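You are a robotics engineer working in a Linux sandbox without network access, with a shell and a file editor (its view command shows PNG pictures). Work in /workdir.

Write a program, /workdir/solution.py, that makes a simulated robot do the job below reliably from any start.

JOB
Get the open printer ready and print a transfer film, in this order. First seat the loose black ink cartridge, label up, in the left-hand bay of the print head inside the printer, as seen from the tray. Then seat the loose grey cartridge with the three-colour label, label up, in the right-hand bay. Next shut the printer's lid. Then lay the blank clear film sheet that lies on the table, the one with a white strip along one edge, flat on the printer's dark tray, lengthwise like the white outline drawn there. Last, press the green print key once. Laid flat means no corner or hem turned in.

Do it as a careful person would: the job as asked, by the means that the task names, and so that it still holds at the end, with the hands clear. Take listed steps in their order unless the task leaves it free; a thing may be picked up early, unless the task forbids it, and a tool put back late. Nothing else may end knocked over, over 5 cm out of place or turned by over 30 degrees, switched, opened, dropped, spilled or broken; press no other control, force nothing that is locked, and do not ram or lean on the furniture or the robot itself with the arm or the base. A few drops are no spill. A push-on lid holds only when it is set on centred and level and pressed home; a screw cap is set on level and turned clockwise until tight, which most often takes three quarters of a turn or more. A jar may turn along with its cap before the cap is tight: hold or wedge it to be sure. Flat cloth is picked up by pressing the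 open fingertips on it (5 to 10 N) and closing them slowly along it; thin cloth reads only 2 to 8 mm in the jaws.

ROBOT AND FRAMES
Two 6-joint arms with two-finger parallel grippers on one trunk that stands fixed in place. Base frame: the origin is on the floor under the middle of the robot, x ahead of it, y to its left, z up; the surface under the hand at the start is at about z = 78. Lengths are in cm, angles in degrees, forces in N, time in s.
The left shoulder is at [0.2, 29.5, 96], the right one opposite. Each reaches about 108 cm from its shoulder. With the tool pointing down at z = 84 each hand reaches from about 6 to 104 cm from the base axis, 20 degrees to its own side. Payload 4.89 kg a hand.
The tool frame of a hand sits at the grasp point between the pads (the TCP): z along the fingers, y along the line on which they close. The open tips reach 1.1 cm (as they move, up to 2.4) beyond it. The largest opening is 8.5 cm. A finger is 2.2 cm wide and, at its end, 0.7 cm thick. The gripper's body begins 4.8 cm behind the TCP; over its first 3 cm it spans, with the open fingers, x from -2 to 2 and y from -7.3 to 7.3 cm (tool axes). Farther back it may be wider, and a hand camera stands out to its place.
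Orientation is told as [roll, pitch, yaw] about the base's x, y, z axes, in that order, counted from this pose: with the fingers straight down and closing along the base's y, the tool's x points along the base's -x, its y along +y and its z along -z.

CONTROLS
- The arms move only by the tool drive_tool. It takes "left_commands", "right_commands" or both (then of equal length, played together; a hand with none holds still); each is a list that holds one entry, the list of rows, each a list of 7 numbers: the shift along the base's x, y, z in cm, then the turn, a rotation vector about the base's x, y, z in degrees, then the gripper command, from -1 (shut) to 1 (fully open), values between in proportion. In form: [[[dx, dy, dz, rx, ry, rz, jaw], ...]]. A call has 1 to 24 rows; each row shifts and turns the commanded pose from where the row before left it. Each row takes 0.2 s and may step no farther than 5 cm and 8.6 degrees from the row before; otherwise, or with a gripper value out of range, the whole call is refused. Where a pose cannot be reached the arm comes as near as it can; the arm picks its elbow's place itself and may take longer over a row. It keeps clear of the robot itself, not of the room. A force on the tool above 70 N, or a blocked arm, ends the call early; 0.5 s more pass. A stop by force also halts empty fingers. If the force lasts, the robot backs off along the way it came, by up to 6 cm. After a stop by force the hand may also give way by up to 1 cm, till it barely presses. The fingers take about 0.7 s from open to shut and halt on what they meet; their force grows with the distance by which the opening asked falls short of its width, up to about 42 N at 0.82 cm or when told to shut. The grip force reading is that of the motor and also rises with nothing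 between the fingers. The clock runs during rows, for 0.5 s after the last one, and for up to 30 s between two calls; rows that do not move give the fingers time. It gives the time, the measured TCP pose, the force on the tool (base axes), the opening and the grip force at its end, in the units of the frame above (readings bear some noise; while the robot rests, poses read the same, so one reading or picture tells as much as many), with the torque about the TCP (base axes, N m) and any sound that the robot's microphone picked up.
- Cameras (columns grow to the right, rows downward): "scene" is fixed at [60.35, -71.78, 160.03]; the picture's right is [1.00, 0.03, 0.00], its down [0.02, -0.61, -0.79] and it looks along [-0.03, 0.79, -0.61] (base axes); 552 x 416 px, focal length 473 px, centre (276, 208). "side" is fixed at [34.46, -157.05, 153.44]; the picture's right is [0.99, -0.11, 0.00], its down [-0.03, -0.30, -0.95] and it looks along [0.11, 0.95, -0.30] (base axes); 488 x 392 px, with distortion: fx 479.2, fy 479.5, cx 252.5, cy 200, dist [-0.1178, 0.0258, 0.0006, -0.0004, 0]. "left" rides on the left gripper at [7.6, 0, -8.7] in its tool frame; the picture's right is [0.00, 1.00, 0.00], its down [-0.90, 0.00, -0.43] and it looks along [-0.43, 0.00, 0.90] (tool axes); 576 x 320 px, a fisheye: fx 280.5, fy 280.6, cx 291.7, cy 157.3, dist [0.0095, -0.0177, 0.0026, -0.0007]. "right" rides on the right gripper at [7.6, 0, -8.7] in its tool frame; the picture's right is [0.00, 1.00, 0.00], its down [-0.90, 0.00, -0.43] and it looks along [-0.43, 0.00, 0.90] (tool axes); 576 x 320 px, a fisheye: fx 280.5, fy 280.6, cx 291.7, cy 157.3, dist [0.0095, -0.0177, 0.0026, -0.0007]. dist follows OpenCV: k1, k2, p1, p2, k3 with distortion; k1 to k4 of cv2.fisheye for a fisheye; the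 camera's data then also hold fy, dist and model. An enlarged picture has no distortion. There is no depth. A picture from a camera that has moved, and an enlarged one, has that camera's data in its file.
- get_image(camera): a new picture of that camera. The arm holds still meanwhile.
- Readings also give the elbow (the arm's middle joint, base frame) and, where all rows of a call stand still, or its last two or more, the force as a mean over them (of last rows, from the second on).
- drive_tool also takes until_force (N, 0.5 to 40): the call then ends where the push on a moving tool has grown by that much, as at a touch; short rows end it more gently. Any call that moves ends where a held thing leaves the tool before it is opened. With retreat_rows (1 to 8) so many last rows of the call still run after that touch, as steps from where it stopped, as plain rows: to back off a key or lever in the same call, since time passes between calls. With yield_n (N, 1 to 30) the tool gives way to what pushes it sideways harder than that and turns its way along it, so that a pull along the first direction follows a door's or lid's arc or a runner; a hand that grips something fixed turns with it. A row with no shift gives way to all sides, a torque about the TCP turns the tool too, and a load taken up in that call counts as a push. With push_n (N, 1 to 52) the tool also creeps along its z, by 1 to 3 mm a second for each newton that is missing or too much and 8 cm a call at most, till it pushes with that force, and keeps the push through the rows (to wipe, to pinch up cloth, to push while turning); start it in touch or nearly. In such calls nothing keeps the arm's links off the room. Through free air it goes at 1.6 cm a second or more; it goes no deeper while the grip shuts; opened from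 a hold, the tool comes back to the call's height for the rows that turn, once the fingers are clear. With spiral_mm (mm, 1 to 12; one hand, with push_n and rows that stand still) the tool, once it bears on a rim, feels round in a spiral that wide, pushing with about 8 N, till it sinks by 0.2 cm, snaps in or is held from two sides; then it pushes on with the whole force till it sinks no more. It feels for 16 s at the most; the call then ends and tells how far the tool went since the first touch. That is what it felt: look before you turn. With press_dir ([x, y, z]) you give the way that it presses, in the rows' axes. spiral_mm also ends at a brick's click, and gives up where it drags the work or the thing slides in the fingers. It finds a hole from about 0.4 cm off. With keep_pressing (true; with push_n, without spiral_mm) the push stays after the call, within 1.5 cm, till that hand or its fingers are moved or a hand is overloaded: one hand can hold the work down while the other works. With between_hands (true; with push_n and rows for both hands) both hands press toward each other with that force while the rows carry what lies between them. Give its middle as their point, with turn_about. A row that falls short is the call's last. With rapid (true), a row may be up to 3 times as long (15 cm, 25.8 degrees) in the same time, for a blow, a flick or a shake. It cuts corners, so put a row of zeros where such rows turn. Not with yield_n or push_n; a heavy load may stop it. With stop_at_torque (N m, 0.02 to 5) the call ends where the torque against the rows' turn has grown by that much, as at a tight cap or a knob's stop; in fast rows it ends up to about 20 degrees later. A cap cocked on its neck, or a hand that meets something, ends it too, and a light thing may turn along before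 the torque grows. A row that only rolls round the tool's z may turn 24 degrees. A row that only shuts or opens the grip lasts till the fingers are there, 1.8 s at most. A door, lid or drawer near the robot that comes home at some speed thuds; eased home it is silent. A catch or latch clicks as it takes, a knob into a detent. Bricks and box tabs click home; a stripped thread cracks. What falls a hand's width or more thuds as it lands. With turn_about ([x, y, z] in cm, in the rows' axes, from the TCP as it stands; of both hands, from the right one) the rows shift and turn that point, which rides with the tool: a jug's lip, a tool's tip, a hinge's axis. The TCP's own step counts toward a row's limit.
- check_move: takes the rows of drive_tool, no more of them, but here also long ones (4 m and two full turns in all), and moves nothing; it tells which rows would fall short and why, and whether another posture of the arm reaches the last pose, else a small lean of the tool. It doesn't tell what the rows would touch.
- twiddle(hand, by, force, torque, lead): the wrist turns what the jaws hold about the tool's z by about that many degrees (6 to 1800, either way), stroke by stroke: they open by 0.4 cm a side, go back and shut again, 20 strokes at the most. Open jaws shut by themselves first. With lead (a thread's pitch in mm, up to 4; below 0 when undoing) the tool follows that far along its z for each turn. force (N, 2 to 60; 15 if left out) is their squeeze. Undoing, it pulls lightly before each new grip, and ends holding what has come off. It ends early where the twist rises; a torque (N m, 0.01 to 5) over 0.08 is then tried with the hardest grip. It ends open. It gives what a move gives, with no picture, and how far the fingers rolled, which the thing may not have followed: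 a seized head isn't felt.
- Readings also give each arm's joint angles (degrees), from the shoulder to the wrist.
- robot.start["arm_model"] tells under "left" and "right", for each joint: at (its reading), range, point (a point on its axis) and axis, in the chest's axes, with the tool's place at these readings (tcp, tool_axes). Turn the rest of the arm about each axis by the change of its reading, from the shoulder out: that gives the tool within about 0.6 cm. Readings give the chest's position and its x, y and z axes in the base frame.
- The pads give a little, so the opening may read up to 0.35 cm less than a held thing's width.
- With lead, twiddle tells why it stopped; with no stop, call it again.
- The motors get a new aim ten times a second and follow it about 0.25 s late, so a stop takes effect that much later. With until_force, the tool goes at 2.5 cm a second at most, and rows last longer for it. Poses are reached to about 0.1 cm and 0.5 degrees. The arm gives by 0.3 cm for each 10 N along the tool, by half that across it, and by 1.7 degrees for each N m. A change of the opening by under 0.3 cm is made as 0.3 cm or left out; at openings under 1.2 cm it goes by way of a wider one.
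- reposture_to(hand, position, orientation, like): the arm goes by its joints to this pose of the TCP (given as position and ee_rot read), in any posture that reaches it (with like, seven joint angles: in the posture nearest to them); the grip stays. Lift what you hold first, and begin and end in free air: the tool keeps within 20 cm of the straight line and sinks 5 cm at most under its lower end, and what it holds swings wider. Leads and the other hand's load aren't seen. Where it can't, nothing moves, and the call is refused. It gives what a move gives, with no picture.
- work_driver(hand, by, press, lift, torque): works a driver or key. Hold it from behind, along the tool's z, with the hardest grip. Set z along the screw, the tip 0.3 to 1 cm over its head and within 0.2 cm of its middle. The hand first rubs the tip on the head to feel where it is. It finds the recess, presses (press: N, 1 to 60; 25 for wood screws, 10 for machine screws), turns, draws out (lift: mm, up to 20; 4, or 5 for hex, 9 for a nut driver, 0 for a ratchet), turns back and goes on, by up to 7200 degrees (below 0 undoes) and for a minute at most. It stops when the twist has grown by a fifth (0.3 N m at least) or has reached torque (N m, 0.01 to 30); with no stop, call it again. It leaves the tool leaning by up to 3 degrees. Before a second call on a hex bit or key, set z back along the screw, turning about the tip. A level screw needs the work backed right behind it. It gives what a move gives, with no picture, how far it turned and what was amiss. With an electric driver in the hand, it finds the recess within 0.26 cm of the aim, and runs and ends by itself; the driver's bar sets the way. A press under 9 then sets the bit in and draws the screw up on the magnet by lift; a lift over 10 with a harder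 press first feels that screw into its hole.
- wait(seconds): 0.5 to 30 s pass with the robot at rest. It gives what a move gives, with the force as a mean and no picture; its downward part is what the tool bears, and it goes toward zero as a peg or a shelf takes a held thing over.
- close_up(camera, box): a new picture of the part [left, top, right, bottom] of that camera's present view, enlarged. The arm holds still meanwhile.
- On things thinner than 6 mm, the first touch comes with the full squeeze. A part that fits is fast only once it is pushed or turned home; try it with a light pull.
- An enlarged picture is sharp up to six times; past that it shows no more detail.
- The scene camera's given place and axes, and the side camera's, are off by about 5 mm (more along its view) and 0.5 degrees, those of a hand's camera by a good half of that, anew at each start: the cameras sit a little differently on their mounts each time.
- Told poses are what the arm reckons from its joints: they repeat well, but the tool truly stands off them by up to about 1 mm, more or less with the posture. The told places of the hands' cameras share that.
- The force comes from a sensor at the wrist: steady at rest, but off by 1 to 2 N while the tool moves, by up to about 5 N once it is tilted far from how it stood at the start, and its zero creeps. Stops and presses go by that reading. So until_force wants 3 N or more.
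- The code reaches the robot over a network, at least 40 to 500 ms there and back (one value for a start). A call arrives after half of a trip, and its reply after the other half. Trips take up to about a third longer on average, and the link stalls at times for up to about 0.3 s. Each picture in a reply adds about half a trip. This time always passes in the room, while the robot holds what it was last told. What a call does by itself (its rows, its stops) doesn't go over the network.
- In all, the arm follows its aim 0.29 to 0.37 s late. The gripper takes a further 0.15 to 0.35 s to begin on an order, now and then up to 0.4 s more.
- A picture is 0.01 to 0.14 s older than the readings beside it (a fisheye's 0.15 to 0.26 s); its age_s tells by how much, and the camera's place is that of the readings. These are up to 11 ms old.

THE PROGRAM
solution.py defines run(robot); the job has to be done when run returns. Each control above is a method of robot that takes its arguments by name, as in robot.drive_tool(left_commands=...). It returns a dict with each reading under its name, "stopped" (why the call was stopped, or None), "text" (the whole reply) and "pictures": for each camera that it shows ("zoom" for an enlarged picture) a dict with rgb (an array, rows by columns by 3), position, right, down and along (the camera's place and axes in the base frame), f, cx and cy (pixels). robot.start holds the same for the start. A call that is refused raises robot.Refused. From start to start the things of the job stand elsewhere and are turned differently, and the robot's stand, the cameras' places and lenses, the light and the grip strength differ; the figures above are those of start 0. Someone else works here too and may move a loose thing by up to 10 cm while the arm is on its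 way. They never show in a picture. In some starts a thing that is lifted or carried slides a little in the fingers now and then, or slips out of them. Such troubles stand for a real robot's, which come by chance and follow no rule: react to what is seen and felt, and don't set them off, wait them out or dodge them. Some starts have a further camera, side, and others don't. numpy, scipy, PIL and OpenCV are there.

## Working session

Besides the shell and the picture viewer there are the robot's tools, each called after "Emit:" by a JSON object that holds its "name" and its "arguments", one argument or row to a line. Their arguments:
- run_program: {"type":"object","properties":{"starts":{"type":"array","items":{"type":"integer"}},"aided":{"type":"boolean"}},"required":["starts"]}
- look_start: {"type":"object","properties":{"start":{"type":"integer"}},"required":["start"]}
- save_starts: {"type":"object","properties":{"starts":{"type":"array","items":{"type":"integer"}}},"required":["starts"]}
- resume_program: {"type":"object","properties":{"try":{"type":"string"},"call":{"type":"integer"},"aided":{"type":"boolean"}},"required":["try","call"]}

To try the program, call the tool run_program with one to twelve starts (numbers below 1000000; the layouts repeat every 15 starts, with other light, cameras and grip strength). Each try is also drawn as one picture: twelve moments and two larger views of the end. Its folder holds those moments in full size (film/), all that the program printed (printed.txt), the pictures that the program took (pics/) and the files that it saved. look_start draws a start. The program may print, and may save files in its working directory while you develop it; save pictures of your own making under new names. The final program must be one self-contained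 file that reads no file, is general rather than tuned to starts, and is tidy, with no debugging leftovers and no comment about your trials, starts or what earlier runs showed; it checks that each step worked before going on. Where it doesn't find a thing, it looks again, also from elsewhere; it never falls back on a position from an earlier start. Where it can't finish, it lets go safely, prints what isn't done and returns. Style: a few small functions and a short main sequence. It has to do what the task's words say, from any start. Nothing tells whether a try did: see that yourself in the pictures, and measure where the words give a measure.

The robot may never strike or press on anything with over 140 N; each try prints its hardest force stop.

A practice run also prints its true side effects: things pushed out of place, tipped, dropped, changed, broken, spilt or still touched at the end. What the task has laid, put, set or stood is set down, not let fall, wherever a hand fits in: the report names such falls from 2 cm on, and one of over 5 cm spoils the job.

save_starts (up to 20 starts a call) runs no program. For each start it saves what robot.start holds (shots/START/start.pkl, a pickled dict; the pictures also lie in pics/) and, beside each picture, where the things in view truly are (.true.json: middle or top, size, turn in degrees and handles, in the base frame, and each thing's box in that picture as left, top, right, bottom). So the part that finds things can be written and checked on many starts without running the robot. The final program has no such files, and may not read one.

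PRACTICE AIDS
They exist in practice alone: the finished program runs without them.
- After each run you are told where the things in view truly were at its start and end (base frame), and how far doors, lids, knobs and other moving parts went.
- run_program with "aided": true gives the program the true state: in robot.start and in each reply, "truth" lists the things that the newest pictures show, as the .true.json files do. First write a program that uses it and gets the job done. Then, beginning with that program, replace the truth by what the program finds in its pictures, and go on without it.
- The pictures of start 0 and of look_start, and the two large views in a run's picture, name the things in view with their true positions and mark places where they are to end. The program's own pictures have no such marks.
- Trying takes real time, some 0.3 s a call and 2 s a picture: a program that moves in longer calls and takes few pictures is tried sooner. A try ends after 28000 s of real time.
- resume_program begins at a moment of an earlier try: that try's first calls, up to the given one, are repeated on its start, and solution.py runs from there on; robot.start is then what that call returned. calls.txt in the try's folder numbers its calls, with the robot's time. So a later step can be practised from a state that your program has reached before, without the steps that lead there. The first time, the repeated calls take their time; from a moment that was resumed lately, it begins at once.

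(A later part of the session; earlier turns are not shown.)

```bash
cd /workdir && ls && cat p1.py
```

```text
a1.py
a2.py
a3.py
e1.py
e2.py
e3.py
e4.py
e5.py
e6.py
e7.py
e8.py
e9.py
h.py
kin.py
lib.py
mk.sh
mk2.sh
mont.py
p1.py
pics
runs
see.py
shots
solution.py
start0
t1.py
t2.py
t3.py
t4.py
tr.py
v
"""Seat both ink cartridges, shut the lid, lay the film on the tray and press the print key.

Lengths are in cm and angles in degrees. The left hand does the work and finds things with its
own camera. Measures of the printer count from the middle of its tray: x into the printer, y to
the left, z up.
"""
import cv2
import numpy as np
from scipy.ndimage import gaussian_filter1d
from scipy.optimize import least_squares
from scipy.spatial.transform import Rotation

TABLE = 78.0
SHOULDER = np.array([0.2, 29.5, 96.0])
TRAY_HEIGHT = 3.5
CARTRIDGE = np.array([4.6, 2.6, 5.8])


class Unfinished(Exception):
    """A step of the job that could not be done."""


# ---------------------------------------------------------------- geometry

def turn(roll=0.0, pitch=0.0, yaw=0.0):
    return Rotation.from_euler("xyz", [roll, pitch, yaw], degrees=True)


def wrap(angle, period=360):
    return (angle + period / 2) % period - period / 2


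class Pose:
    """A place and an orientation; calling it maps points out of its own frame."""

    def __init__(self, at, rot=turn()):
        self.at, self.rot = np.array(at, float), rot

    def __call__(self, points):
        return self.at + np.asarray(points, float) @ self.rot.as_matrix().T

    def __mul__(self, other):
        return Pose(self(other.at), self.rot * other.rot)

    def inverse(self):
        return Pose(-self.rot.inv().apply(self.at), self.rot.inv())

    def moved(self, x=0.0, y=0.0, z=0.0, roll=0.0, pitch=0.0, yaw=0.0):
        """This pose, shifted and turned in its own axes."""
        return self * Pose([x, y, z], turn(roll, pitch, yaw))

    def raised(self, dz):
        return Pose(self.at + [0, 0, dz], self.rot)

    @property
    def angles(self):
        return self.rot.as_euler("xyz", degrees=True)


# ---------------------------------------------------------------- seeing

class View:
    """A picture of the hand's fisheye camera; mount corrects how the camera sits on the hand."""

    def __init__(self, picture, mount):
        axes = np.array([picture[name] for name in ("right", "down", "along")]).T
        self.told = Pose(picture["position"], Rotation.from_matrix(axes))
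        self.lens, self.mount = picture, mount
        self.image = picture["rgb"].astype(np.float32)

    def pixels(self, points, mount=None):
        camera = self.told.moved(*(self.mount if mount is None else mount))
        x, y, z = np.moveaxis(camera.inverse()(points), -1, 0)
        radius = np.hypot(x, y) + 1e-9
        angle = np.arctan2(radius, z)
        scale = angle * np.polyval([*self.lens["dist"][::-1], 1], angle ** 2) / radius
        return np.stack([self.lens["cx"] + self.lens["f"] * scale * x,
                         self.lens["cy"] + self.lens["fy"] * scale * y], -1)

    def colours(self, pixels):
        return cv2.remap(self.image, pixels.astype(np.float32), None, cv2.INTER_LINEAR,
                         borderMode=cv2.BORDER_REPLICATE)


def grid(half, step):
    xs, ys = (step * np.arange(-round(h / step), round(h / step) + 1) for h in half)
    return np.stack(np.meshgrid(xs, ys, [0.0], indexing="ij"), -1)[:, :, 0]


def detail(image):
    """The edges of an image with their contrast evened out, so that shade and glare count little."""
    image = np.log(image + 12)
    band = cv2.GaussianBlur(image, (0, 0), 1.0) - cv2.GaussianBlur(image, (0, 0), 2.5)
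    energy = cv2.GaussianBlur((band ** 2).mean(-1), (0, 0), 4.0)
    return band / np.sqrt(energy + 0.001)[..., None]


class Pattern:
    """A flat design painted from patches (x, y, half x, half y, colour) on a ground."""

    def __init__(self, step, half, ground, *patches):
        self.step, self.half = step, np.array(half)
        points = grid(half, step)[..., :2]
        image = np.full((*points.shape[:2], 3), ground, np.float32)
        for x, y, half_x, half_y, colour in patches:
            inside = (np.array([half_x, half_y]) - np.abs(points - [x, y])) / step + 0.5
            image += np.clip(inside, 0, 1).prod(-1)[..., None] * (np.array(colour) - image)
        self.detail = detail(image)


def search(views, pattern, planes, reach):
    """Slide the pattern over each plane, up to reach from its origin; give the best score and pose."""
    points = grid(pattern.half + reach, pattern.step)
    rows, columns = pattern.detail.shape[:2]
    found = []
    for plane in planes:
        scores = sum(cv2.matchTemplate(detail(view.colours(view.pixels(plane(points)))), pattern.detail,
                                       cv2.TM_CCOEFF_NORMED) for view in views) / len(views)
        _, score, _, (column, row) = cv2.minMaxLoc(scores)
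        found.append((score, plane.moved(*points[row + rows // 2, column + columns // 2])))
    return max(found, key=lambda match: match[0])


def level_planes(centre, heights, yaws):
    return [Pose([*centre[:2], z], turn(yaw=yaw)) for z in heights for yaw in yaws]


LIGHT_INSIDE, DARK_INSIDE, EITHER, THIN_LINE = range(4)


def wire(corners, kind, spacing):
    """Short pieces (middle, run, kind) of the edges that join the corners."""
    pieces = []
    for start, end in zip(np.array(corners[:-1], float), np.array(corners[1:], float)):
        count = max(1, round(np.linalg.norm(end - start) / spacing))
        run = (end - start) / (count + 0.5)
        pieces += [[*(start + run * (i + 0.75)), *run, kind] for i in range(count)]
    return pieces


def frame(x, half_x, half_y, kind, spacing):
    signs = ((1, 1), (-1, 1), (-1, -1), (1, -1), (1, 1))
    return wire([(x + i * half_x, j * half_y, 0) for i, j in signs], kind, spacing)


def find_edges(view, pieces, pose, mount, reach):
    """Look across each piece, up to reach pixels; give where it shows, its normal and if it is seen."""
    middle, run, kind = pieces[:, :3], pieces[:, 3:6], pieces[:, 6:]
    along = view.pixels(pose(middle[:, None] + np.linspace(-0.5, 0.5, 7)[:, None] * run[:, None]), mount)
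    centre, tangent = along[:, 3], along[:, -1] - along[:, 0]
    normal = tangent[:, ::-1] * [1, -1] / np.linalg.norm(tangent, axis=1, keepdims=True)
    offsets = np.arange(-reach - 4, reach + 4, 0.1)
    profile = np.mean([view.colours(line[:, None] + offsets[:, None] * normal[:, None]).mean(-1)
                       for line in along.swapaxes(0, 1)], 0)
    slope = gaussian_filter1d(profile, 8, order=1) * 10
    smooth = gaussian_filter1d(profile, 8)
    ridge = (smooth - (np.roll(smooth, 25, 1) + np.roll(smooth, -25, 1)) / 2 - np.abs(np.roll(smooth, 25, 1) - np.roll(smooth, -25, 1)) / 4) / 2
    strength = np.choose(kind.astype(int), [slope, -slope, np.abs(slope), ridge])
    strength = strength * np.clip(1 - 0.6 * (offsets / reach) ** 2, 0, 1) * (np.abs(offsets) <= reach)
    shift = offsets[strength.argmax(1)]
    seen = (strength.max(1) > 1.2) & (np.abs(shift) < reach - 0.15)
    seen &= np.all((centre > 3) & (centre < np.array(view.image.shape[1::-1]) - 3), axis=1)
    return centre + shift[:, None] * normal, normal, seen


def fit(views, pieces, pose, free, reaches=(4, 2), mount_too=False):
    """Move a wire model onto the edges in the views. free names what may change of x, y, z, roll,
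    pitch and yaw. Gives the pose, the camera's mount and the share of pieces that found their edge."""
    pieces, free = np.array(pieces), free.split()

    def unpack(x):
        mount = views[0].mount + x[len(free):] if mount_too else views[0].mount
        return pose.moved(**dict(zip(free, x))), mount

    def misses(x, edges):
        placed, mount = unpack(x)
        return np.concatenate([((view.pixels(placed(pieces[:, :3]), mount) - target) * normal).sum(1)[seen]
                               for view, (target, normal, seen) in zip(views, edges)] + [0.1 * x])

    x = np.zeros(len(free) + 6 * mount_too)
    for reach in reaches:
        edges = [find_edges(view, pieces, *unpack(x), reach) for view in views]
        result = least_squares(misses, x, args=(edges,), loss="soft_l1", f_scale=0.3)
        x = result.x
    return *unpack(x), np.sum(np.abs(result.fun[:-len(x)]) < 1) / len(pieces) / len(views)


# ---------------------------------------------------------------- what the things look like

def label(*inks):
    stripes = [(0.245, y, 0.74, 0.35, ink) for y, ink in zip((0.7, 0, -0.7), inks)]
    return Pattern(0.1, (2.6, 1.6), 80, (0, 0, 2.28, 1.28, 220), (1.71, 0, 0.2, 1.02, 150),
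                   (-1.3, 0, 0.2, 1.03, 160), *stripes)


PRINTER = Pattern(0.3, (18, 23), 100, (2, 3, 18, 16.2, 70), (0, -12.8, 16, 0.7, 30), (0.2, -17.6, 16.7, 3.8, 220),
                  (0, 0, 14.95, 10.6, 170), (0, 0, 14.75, 10.4, 70), (-13, 0, 1, 1.9, 130),
                  (-13.2, -17.6, 1, 1, (200, 90, 80)), (-6.1, -17.6, 1, 1, (90, 170, 100)),
                  (1.1, -17.6, 1, 1, (90, 120, 190)))
LABELS = {"black": label(40, 40, 40), "colour": label((70, 200, 220), (225, 70, 150), (230, 215, 70))}
BAY = Pattern(0.08, (3.3, 2.3), 45, (0, 0, 2.85, 1.85, 80), (0, 0, 2.45, 1.45, 40))
STRIP = Pattern(0.2, (11.6, 1.6), 90, (0, 0, 10.5, 0.55, 220))

OUTLINE_WIRE = frame(0, 14.8, 10.45, THIN_LINE, 1.5)
BAY_WIRE = frame(0, 2.85, 1.85, LIGHT_INSIDE, 0.7) + frame(0, 2.45, 1.45, DARK_INSIDE, 0.7)
LABEL_WIRE = frame(0, 2.3, 1.3, LIGHT_INSIDE, 0.6) + frame(0.245, 0.74, 1.05, DARK_INSIDE, 0.5)
HELD_WIRE = LABEL_WIRE + wire([(-2.3, 1.3, -5.8), (-2.3, -1.3, -5.8)], EITHER, 0.3)
STRIP_WIRE = frame(0, 10.5, 0.55, LIGHT_INSIDE, 1.0)
```

```bash
cd /workdir && cat lib.py h.py a1.py; cat t4.py; cat mk.sh mk2.sh mont.py
```

```text
import numpy as np, cv2
from scipy.spatial.transform import Rotation as Rot
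from PIL import Image
import builtins
def print(*a): 
    with open('log.txt','a') as f: builtins.print(*a,file=f)
DOWN = np.diag([-1.0, 1.0, -1.0])
def rpy(r=0,p=0,y=0): return Rot.from_euler('xyz',[r,p,y],degrees=True)
class Arm:
    def __init__(s, robot, side):
        s.robot=robot; s.side=side; s.last=robot.start
        s.jaw=float(np.clip(robot.start[side+'_width']/8.5*2-1,-1,1))
        if robot.start[side+'_gripper_force']>5: s.jaw=-1.0
    @property
    def pos(s): return np.array(s.last[s.side+'_position'],float)
    @property
    def rot(s): return rpy(*s.last[s.side+'_ee_rot'])
    @property
    def force(s): return np.array(s.last[s.side+'_ft_force'],float)
    @property
    def width(s): return s.last[s.side+'_width']
    def show(s,tag=''):
        L=s.last;k=s.side
        print(tag,k,'t',L['t'],L[k+'_position'],L[k+'_ee_rot'],'F',L[k+'_ft_force'],'T',L[k+'_wrist_torque'],'w',L[k+'_width'],L[k+'_gripper_force'],'stop',(L['stopped'] or '')[:60],[l for l in L['text'].split('\n') if not l.startswith(('left','right','chest','t:','stopped','truth'))])
    def drive(s,rows,**kw):
        s.last=s.robot.drive_tool(**{s.side+'_commands':[[list(map(float,r)) for r in rows]]},**kw)
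        s.jaw=rows[-1][6]
        return s.last
    def go(s,p=None,R=None,jaw=None,step=4.0,turn=8.0,tag='go',**kw):
        d=np.zeros(3) if p is None else np.array(p,float)-s.pos
        v=np.zeros(3) if R is None else (R*s.rot.inv()).as_rotvec(degrees=True)
        n=max(1,int(np.ceil(max(np.linalg.norm(d)/step,np.linalg.norm(v)/turn))))
        j=s.jaw if jaw is None else jaw
        rows=[[*(d/n),*(v/n),j]]*n
        for i in range(0,n,24):
            s.drive(rows[i:i+24],**kw)
            if s.last['stopped']: break
        s.show(tag)
        return s.last
    def grip(s,w,n=1):
        s.drive([[0,0,0,0,0,0,float(np.clip(w/8.5*2-1,-1,1))]]*n); s.show('grip')
def W(w): return float(np.clip(w/8.5*2-1,-1,1))
import pickle
def snap(robot,cam,name,box=None):
    r=robot.get_image(camera=cam) if box is None else robot.close_up(camera=cam,box=box)
    p=r['pictures'][cam if box is None else 'zoom']
    Image.fromarray(p['rgb']).save(name+'.png'); pickle.dump(p,open(name+'.pkl','wb'))
    return p
def things(r):
    t=r.get('truth',[])
    return {x['name']:x for x in (t if isinstance(t,list) else t.get('things',[]))}
def film(r):
    t=things(r).get('blank film')
    if t: print('   FILM',{k:t[k] for k in ('centre','own_corners','top_z','lies_open')})
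def look(robot,name,box=[60,180,400,416],cam='scene'):
    r=robot.close_up(camera=cam,box=box); Image.fromarray(r['pictures']['zoom']['rgb']).save(name+'.png'); return r
def project(p,P):
    d=np.asarray(P,float)-p['position']
    x,y,z=d@p['right'],d@p['down'],d@p['along']
    if p.get('model')=='fisheye':
        r=np.hypot(x,y); th=np.arctan2(r,z); k=p['dist']
        s=th*(1+k[0]*th**2+k[1]*th**4+k[2]*th**6+k[3]*th**8)/np.maximum(r,1e-9)
        a,b=x*s,y*s
    else:
        a,b=x/z,y/z
        if p.get('model')=='radial':
            k1,k2,p1,p2,k3=p['dist']; r2=a*a+b*b; g=1+k1*r2+k2*r2**2+k3*r2**3
            a,b=a*g+2*p1*a*b+p2*(r2+2*a*a),b*g+p1*(r2+2*b*b)+2*p2*a*b
    return np.stack([p['cx']+p['f']*a,p['cy']+p.get('fy',p['f'])*b],-1)
def ray(p,uv):
    K=np.array([[p['f'],0,p['cx']],[0,p.get('fy',p['f']),p['cy']],[0,0,1]]); u=np.array(uv,float).reshape(-1,1,2)
    if p.get('model')=='fisheye': n=cv2.fisheye.undistortPoints(u,K,np.array(p['dist']))
    else: n=cv2.undistortPoints(u,K,np.array(p.get('dist',np.zeros(5))))
    n=n.reshape(-1,2); d=n[:,:1]*p['right']+n[:,1:]*p['down']+p['along']
    return d/np.linalg.norm(d,axis=1,keepdims=True)
def onplane(p,uv,z):
    d=ray(p,uv); return p['position']+d*((z-p['position'][2])/d[:,2:])
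def tri(*obs):
    A=np.zeros((3,3));b=np.zeros(3)
    for p,uv in obs:
        d=ray(p,uv)[0]; M=np.eye(3)-np.outer(d,d); A+=M; b+=M@p['position']
    return np.linalg.solve(A,b)
def ortho(p,z,x0,x1,y0,y1,res=0.1,grid=0):
    xs=np.arange(x1,x0,-res); ys=np.arange(y1,y0,-res)
    X,Y=np.meshgrid(xs,ys,indexing='ij')
    uv=project(p,np.stack([X,Y,np.full_like(X,z)],-1)).astype(np.float32)
    im=cv2.remap(p['rgb'],uv[...,0],uv[...,1],cv2.INTER_CUBIC)
    if grid:
        for x in np.arange(np.ceil(x0/grid)*grid,x1,grid):
            r=int(round((x1-x)/res)); cv2.line(im,(0,r),(im.shape[1],r),(0,255,0),1); cv2.putText(im,'%g'%x,(2,r-2),0,0.4,(255,255,0))
        for y in np.arange(np.ceil(y0/grid)*grid,y1,grid):
            c=int(round((y1-y)/res)); cv2.line(im,(c,0),(c,im.shape[0]),(0,255,0),1); cv2.putText(im,'%g'%y,(c+2,12),0,0.4,(255,255,0))
    return im
KEYS= {0: [36.6, 13.01, 129.29], 1: [43.52, 18.89, 122.82], 2: [35.69, 15.12, 130.0], 3: [35.51, 15.56, 129.8], 4: [36.07, 14.31, 129.45], 5: [42.51, 21.11, 124.77], 6: [47.49, 29.79, 124.7], 7: [46.2, 31.79, 125.21], 8: [47.8, 29.22, 122.2], 9: [35.65, 15.35, 127.78], 10: [48.23, 28.56, 125.23], 11: [34.54, 17.68, 131.75], 12: [43.77, 18.25, 122.85], 13: [34.01, 18.75, 131.25], 14: [41.0, 23.82, 127.48], 15: [42.24, 21.63, 126.06], 16: [36.33, 13.63, 126.48], 17: [42.15, 21.74, 128.28], 18: [35.1, 16.49, 129.57], 19: [33.43, 19.72, 131.44]}
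def which(robot): return min(KEYS,key=lambda s:np.abs(np.array(KEYS[s])-robot.start['left_position']).sum())
def tell(r,*names):
    for k,t in things(r).items():
        if any(n in k for n in names): print('    ',k,{a:t[a] for a in t if a in('centre','yaw','tilt','now')})
import json
def wrap(a): return (a+180)%360-180
class Hand:
    def __init__(s, robot, side):
        s.robot,s.side,s.now,s.gap=robot,side,robot.start,8.5
        s.shoulder=np.array([0.2,29.5 if side=='left' else -29.5])
    def read(s,n): return np.array(s.now[s.side+'_'+n],float)
    @property
    def pos(s): return s.read('position')
    def unwound(s,pos,ang):
        d=pos[:2]-s.shoulder; az=np.degrees(np.arctan2(d[1],d[0]))
        return np.array([ang[0],ang[1],az+np.clip(wrap(ang[2]-az),-174,174)])
    def drive(s,rows,**kw):
        s.now=s.robot.drive_tool(**{s.side+'_commands':[[[float(v) for v in r] for r in rows]]},**kw)
        return s.now['stopped']
    def show(s,tag):
        L=s.now;k=s.side
        print(tag,'t',L['t'],L[k+'_position'],L[k+'_ee_rot'],'F',L[k+'_ft_force'],'T',L[k+'_wrist_torque'],'w',L[k+'_width'],L[k+'_gripper_force'],'stop',(L['stopped'] or '')[:160],[l for l in L['text'].split('\n') if not l.startswith(('left','right','chest','t:','stopped','truth'))])
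    def go(s,pos,rot=None,gap=None,step=4.,turn=7.,tag='go',**kw):
        pos=np.array(pos,float); a=s.read('ee_rot')
        if gap is not None: s.gap=gap
        v=np.zeros(3) if rot is None else rot.as_euler('xyz',degrees=True)-a
        j7=s.read('joint angles')[6]
        v[2]=np.clip(wrap(j7+v[2]),-173,173)-j7
        d=pos-s.pos
        n=max(1,int(np.ceil(max(np.linalg.norm(d)/step,np.abs(v).sum()/turn))))
        rows=[[*(d/n),*(rpy(*(a+v*(i+1)/n))*rpy(*(a+v*i/n)).inv()).as_rotvec(degrees=True),W(s.gap)] for i in range(n)]
        for i in range(0,n,24):
            if s.drive(rows[i:i+24],**kw): break
        s.show(tag); return s.now['stopped']
    def grip(s,w):
        s.gap=w; s.drive([[0,0,0,0,0,0,W(w)]]); s.show('grip')
TRUTH={}
def shot(H,name,cam='left',box=None):
    r=H.robot.get_image(camera=cam) if box is None else H.robot.close_up(camera=cam,box=box)
    p=r['pictures'][cam if box is None else 'zoom']; t=things(r); TRUTH.update(t)
    pickle.dump(dict(p,truth=t,tcp=H.pos,rot=H.read('ee_rot')),open(name+'.pkl','wb'))
    Image.fromarray(p['rgb']).save(name+'.png'); return t
def brief(t): return {a:t[a] for a in t if a in('centre','yaw','tilt','now','top_z','lies_open','top')} if t else None
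import json
def wrap(a): return (a+180)%360-180
class Hand:
    def __init__(s, robot, side):
        s.robot,s.side,s.now,s.gap=robot,side,robot.start,8.5
        s.shoulder=np.array([0.2,29.5 if side=='left' else -29.5])
    def read(s,n): return np.array(s.now[s.side+'_'+n],float)
    @property
    def pos(s): return s.read('position')
    def unwound(s,pos,ang):
        d=pos[:2]-s.shoulder; az=np.degrees(np.arctan2(d[1],d[0]))
        return np.array([ang[0],ang[1],az+np.clip(wrap(ang[2]-az),-174,174)])
    def drive(s,rows,**kw):
        s.now=s.robot.drive_tool(**{s.side+'_commands':[[[float(v) for v in r] for r in rows]]},**kw)
        return s.now['stopped']
    def show(s,tag):
        L=s.now;k=s.side
        print(tag,'t',L['t'],L[k+'_position'],L[k+'_ee_rot'],'F',L[k+'_ft_force'],'T',L[k+'_wrist_torque'],'w',L[k+'_width'],L[k+'_gripper_force'],'stop',(L['stopped'] or '')[:160],[l for l in L['text'].split('\n') if not l.startswith(('left','right','chest','t:','stopped','truth'))])
    def go(s,pos,rot=None,gap=None,step=4.,turn=7.,tag='go',**kw):
        pos=np.array(pos,float); a=s.read('ee_rot')
        if gap is not None: s.gap=gap
        v=np.zeros(3) if rot is None else rot.as_euler('xyz',degrees=True)-a
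        j7=s.read('joint angles')[6]
        v[2]=np.clip(wrap(j7+v[2]),-173,173)-j7
        d=pos-s.pos
        n=max(1,int(np.ceil(max(np.linalg.norm(d)/step,np.abs(v).sum()/turn))))
        rows=[[*(d/n),*(rpy(*(a+v*(i+1)/n))*rpy(*(a+v*i/n)).inv()).as_rotvec(degrees=True),W(s.gap)] for i in range(n)]
        for i in range(0,n,24):
            if s.drive(rows[i:i+24],**kw): break
        s.show(tag); return s.now['stopped']
    def grip(s,w):
        s.gap=w; s.drive([[0,0,0,0,0,0,W(w)]]); s.show('grip')
TRUTH={}
def shot(H,name,cam='left',box=None):
    r=H.robot.get_image(camera=cam) if box is None else H.robot.close_up(camera=cam,box=box)
    p=r['pictures'][cam if box is None else 'zoom']; t=things(r); TRUTH.update(t)
    pickle.dump(dict(p,truth=t,tcp=H.pos,rot=H.read('ee_rot')),open(name+'.pkl','wb'))
    Image.fromarray(p['rgb']).save(name+'.png'); return t
def brief(t): return {a:t[a] for a in t if a in('centre','yaw','tilt','now','top_z','lies_open','top')} if t else None
def seat(H,T,name,bayname,tag):
    B=np.array(TRUTH[bayname]['top']); lean=np.clip(2.5*(np.hypot(B[0]-.2,B[1]-29.5)-87),0,25)
    for k in range(3):
        H.go([38,30,110],rpy(),8.5); shot(H,f'{tag}{k}_survey'); print('TRUE',brief(TRUTH[name]))
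        c=TRUTH[name]
        if c['tilt']>10: print('TOPPLED'); shot(H,tag+'_toppled','scene'); return False
        P=np.array(c['centre']); az=np.degrees(np.arctan2(P[1]-29.5,P[0]-.2))
        yaw=c['yaw']+90
        H.go([*P[:2],97],rpy(0,0,yaw)); shot(H,f'{tag}{k}_near'); print('TRUE',brief(TRUTH[name]))
        if np.linalg.norm(P-TRUTH[name]['centre'])>.3: print('MOVED at near'); continue
        H.go([*P[:2],88.5],rpy(0,-lean,yaw),6); shot(H,f'{tag}{k}_close'); print('TRUE',brief(TRUTH[name]))
        if np.linalg.norm(P-TRUTH[name]['centre'])>.3: print('MOVED at close'); H.go(H.pos+[0,0,10]); continue
        H.go([*P[:2],83.9],rpy(0,-lean,yaw),step=1,until_force=5)
        H.grip(0); shot(H,f'{tag}{k}_held'); print('TRUE',brief(TRUTH[name]))
        bad=False
        for i,(p,R) in enumerate((([*P[:2],92],None),(T+[-12,10,18],rpy(0,-lean,0)))):
            bad=H.go(p,R,step=2) or H.read('width')<2
            shot(H,f'{tag}{k}_carry{i}'); print('TRUE',brief(TRUTH[name]))
            if bad: break
        if not bad:
            B=np.array(TRUTH[bayname]['top'])
            for p in (B+[-16,0,16],B+[0,0,16],B+[0,0,10.3]):
                bad=H.go(p,rpy(0,-lean,0),step=2) or H.read('width')<2
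                if bad: break
            shot(H,f'{tag}{k}_over'); print('TRUE',brief(TRUTH[name]))
        if bad:
            print('SLIPPED'); shot(H,tag+'_slip','scene'); H.robot.wait(seconds=1); H.go(H.pos+[0,0,8],gap=8.5); shot(H,tag+'_slip2'); print('TRUE',brief(TRUTH[name])); continue
        H.go(H.pos+[*(B[:2]-np.array(TRUTH[name]['centre'][:2])),0])
        H.go(H.pos-[0,0,6],step=.4,until_force=6)
        shot(H,f'{tag}{k}_in'); print('TRUE',brief(TRUTH[name]))
        if H.pos[2]>B[2]+7: print('NOT SEATED'); return False
        H.grip(4.2); H.go(H.pos+[0,0,4.5],step=1.5)
        H.go(T+[21.3,10.5,17],rpy(0,-lean,0),8.5); shot(H,tag+'_bays'); print('TRUE',brief(TRUTH[name]))
        H.go(T+[-5,10,22])
        return True
def lid(H,T):
    piv=T+[30.8,0,11.5]
    def hook(a,phi,gap=0):
        a,f=np.radians(a),np.radians(phi)
        u=np.array([-np.cos(a),0,np.sin(a)]); d=np.array([np.sin(f),0,-np.cos(f)]); m=np.array([np.cos(f),0,np.sin(f)])
        return piv+[0,12,0]+15.8*u-0.3*d+(1.1+gap)*m, rpy(0,-phi,0)
    H.go(T+[10,12,34],rpy(0,-55,0),0); shot(H,'lid_open')
    H.go(T+[32,12,33.5],rpy(0,-55,0))
    H.go(*hook(105,55,1.5),step=2)
    for a in (105,95,85,75,65,55,45): H.go(*hook(a,55-(105-a)*.7),step=.8,tag='hook%d'%a)
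    H.go(H.pos+[0,0,5])
    print('LID',brief(shot(H,'lid45','scene').get('printer lid')))
    def tab(a,out=0):
        r=np.radians(a); u=np.array([-np.cos(r),0,np.sin(r)]); n=np.array([np.sin(r),0,np.cos(r)])
        return piv+(17.9+out)*u-.85*n, rpy(0,-min(90-a,72),0)*rpy(0,0,-90)
    H.go(T+[8,5,31],tab(45)[1],6)
    H.go(*tab(45,5)); shot(H,'tab')
    H.go(*tab(45),step=1,until_force=5); shot(H,'tab2','scene',[300,100,552,352])
    H.grip(1.6)
    for a in (35,25,15,8,1):
        H.go(*tab(a),step=.4 if a>5 else .1,tag='tab%d'%a,until_force=8)
    print('LID',brief(shot(H,'lid0','scene').get('printer lid')))
    H.grip(3.5); H.go(H.pos+[-4,0,1]); H.go(T+[5,0,25],rpy(0,-25,0),0)
    H.go(T+[18,4,16]); H.go(T+[18,4,12.5],step=.3,until_force=5,tag='lid touch'); H.go(T+[18,4,17])
    H.go(T+[-4,0,30],rpy(),gap=8.5); shot(H,'lid_shut')
def sheet(H,T):
    H.go([35,0,115],rpy(),8.5); shot(H,'film_survey'); print('TRUE',brief(TRUTH['blank film']))
    for k in range(3):
        f=TRUTH['blank film']; F=np.array(f['centre']); c=np.array(f['own_corners']); d=c[3]-c[0]; yaw=np.degrees(np.arctan2(d[1],d[0]))-90
        H.go(F+[0,0,26],rpy(0,0,yaw)); shot(H,f'film{k}_near'); print('TRUE',brief(TRUTH['blank film']))
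        if np.linalg.norm(F-TRUTH['blank film']['centre'])>.3: print('MOVED at near'); continue
        H.go(F+[0,0,10],rpy(0,0,yaw),8.4); shot(H,f'film{k}_close'); print('TRUE',brief(TRUTH['blank film']))
        if np.linalg.norm(F-TRUTH['blank film']['centre'])>.3: print('MOVED at close'); continue
        H.go(F+[0,0,2.2]); H.go(F,until_force=4,step=.3); shot(H,'film_touch'); print('TRUE',brief(TRUTH['blank film']))
        break
    H.drive([[0,0,0,0,0,0,W(8.4)]]*2,push_n=5)
    H.drive([[0,0,0,0,0,0,W(w)] for w in np.linspace(8.4,3.5,10)],push_n=5); H.gap=3.5; H.show('loop')
    H.go(H.pos+[0,0,18],step=1.2); shot(H,'film_up'); print('TRUE',TRUTH['blank film'])
    H.go(T+[0,0,17],rpy(0,0,-90),step=1.5,turn=4); shot(H,'film_over'); print('TRUE',TRUTH['blank film'])
    for h in (14,11,8,5,2.7): H.go(T+[0,0,h],step=1)
    H.drive([[0,0,0,0,0,0,W(w)] for w in np.linspace(3.5,8.4,10)]+[[0,0,0,0,0,0,W(8.4)]]*2); H.gap=8.4
    H.go(T+[0,0,8],step=.6); H.go(T+[0,0,26],gap=8.5); shot(H,'film_laid'); print('TRUE',TRUTH['blank film'])
    H.go(T+[6,0,26],rpy()); shot(H,'film_laid2')
def run(robot):
    H=Hand(robot,'left'); R=Hand(robot,'right'); TRUTH.update(things(robot.start))
    R.go([25,-45,122],rpy())
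    H.go([52,5,125],rpy(0,-8,0)); shot(H,'survey')
    T=np.array(TRUTH['printer tray']['top'])
    for i,(d,R_) in enumerate((([-4,0,35],rpy()),([0,0,29],rpy(0,0,90)),([-4,-4,12],rpy(0,0,90)),([-8,0,12],rpy()),([-10,0,18],rpy(0,-35,0)),([-4,4,12],rpy(0,0,-90)),([0,0,29],rpy(0,0,-90)))):
        H.go(T+d,R_); shot(H,'cal%d'%i)
    lean=np.clip(2.5*(np.hypot(T[0]+21.1,T[1]+10.5-29.5)-87),0,25); H.go(T+[5,10.5,20],rpy()); H.go(T+[21.3,10.5,17],rpy(0,-lean,0)); shot(H,'bays'); shot(H,'baysz',box=[190,0,390,170]); H.go(T+[-5,10,22])
    if not seat(H,T,'black ink cartridge','black cartridge bay','k'): return
    if not seat(H,T,'colour ink cartridge','colour cartridge bay','c'): return
    lid(H,T); sheet(H,T)
    K=T+[-6.5,-17.3,2]
    H.go(K+[0,0,10],rpy()); shot(H,'key'); H.go(K+[0,0,3.1],gap=0); H.grip(0)
    H.go(K+[0,0,1.5],step=.15,until_force=5); H.go(K+[0,0,10])
    H.go(T+[-4,0,30],gap=8.5)
    for i in range(3):
        robot.wait(seconds=7); print(brief(shot(H,'p%d'%i).get('printer tray')))
from p1 import *
import pickle,glob,time,os,sys
np.set_printoptions(precision=2,suppress=True,linewidth=200)
L=lambda d,n:pickle.load(open(f'{d}/{n}.pkl','rb'))
Z=np.zeros(6)
def cal(d,pre='cal',idx=None):
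    p=L(d,'survey'); T=np.array(p['truth']['printer tray']['top'])
    idx=idx or range(len(glob.glob(f'{d}/cal*.pkl')))
    P,M,sh=fit([View(L(d,pre+str(i)),Z) for i in idx],OUTLINE_WIRE,Pose(T+[.4,-.5,0],turn(yaw=1)),'x y z yaw',(14,6,2.5),True)
    return T,P,M,sh
if __name__=='__main__':
  for d in sorted(glob.glob('runs/014_*')):
    for pre in ('fast','cal'):
        t0=time.time();T,P,M,sh=cal(d,pre); print(d,pre,P.at-T,P.angles[2:],M,round(sh,2),round(time.time()-t0,1))
    F=np.array(L(d,'film_near')['truth']['blank film']['centre'])
    for n in ('film_survey','film_near','film_close','film_laid'):
        p=L(d,n); v=View(p,M); c=np.array(p['truth']['blank film']['own_corners']); mid=(c[2]+c[3])/2; t0=time.time()
        s,S=search([v],STRIP,level_planes(mid+[3,-2,0],[mid[2]],range(0,180,3)),20)
        S,_,sh=fit([v],STRIP_WIRE,S,'x y yaw'); print('    ',n,round(s,2),S.at-mid-(P.at-T)*[1,1,0],round(wrap(S.angles[2]-np.degrees(np.arctan2(*(c[3]-c[2])[1::-1])),180),1),round(sh,2),round(time.time()-t0,1))
#!/bin/bash
cat /workdir/lib.py "$1" > /workdir/solution.py
cat /workdir/lib.py /workdir/h.py "$1" > /workdir/solution.py
import sys
from PIL import Image
import numpy as np
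def mont(files,out,cols=2,w=None):
    ims=[Image.open(f).convert('RGB') for f in files]
    if w: ims=[i.resize((w,int(i.height*w/i.width)),Image.LANCZOS) for i in ims]
    W=max(i.width for i in ims);H=max(i.height for i in ims)
    rows=(len(ims)+cols-1)//cols
    M=Image.new('RGB',(W*cols,H*rows))
    for k,i in enumerate(ims): M.paste(i,((k%cols)*W,(k//cols)*H))
    M.save(out)
if __name__=='__main__':
    mont(sys.argv[4:],sys.argv[1],int(sys.argv[2]),int(sys.argv[3]))
```

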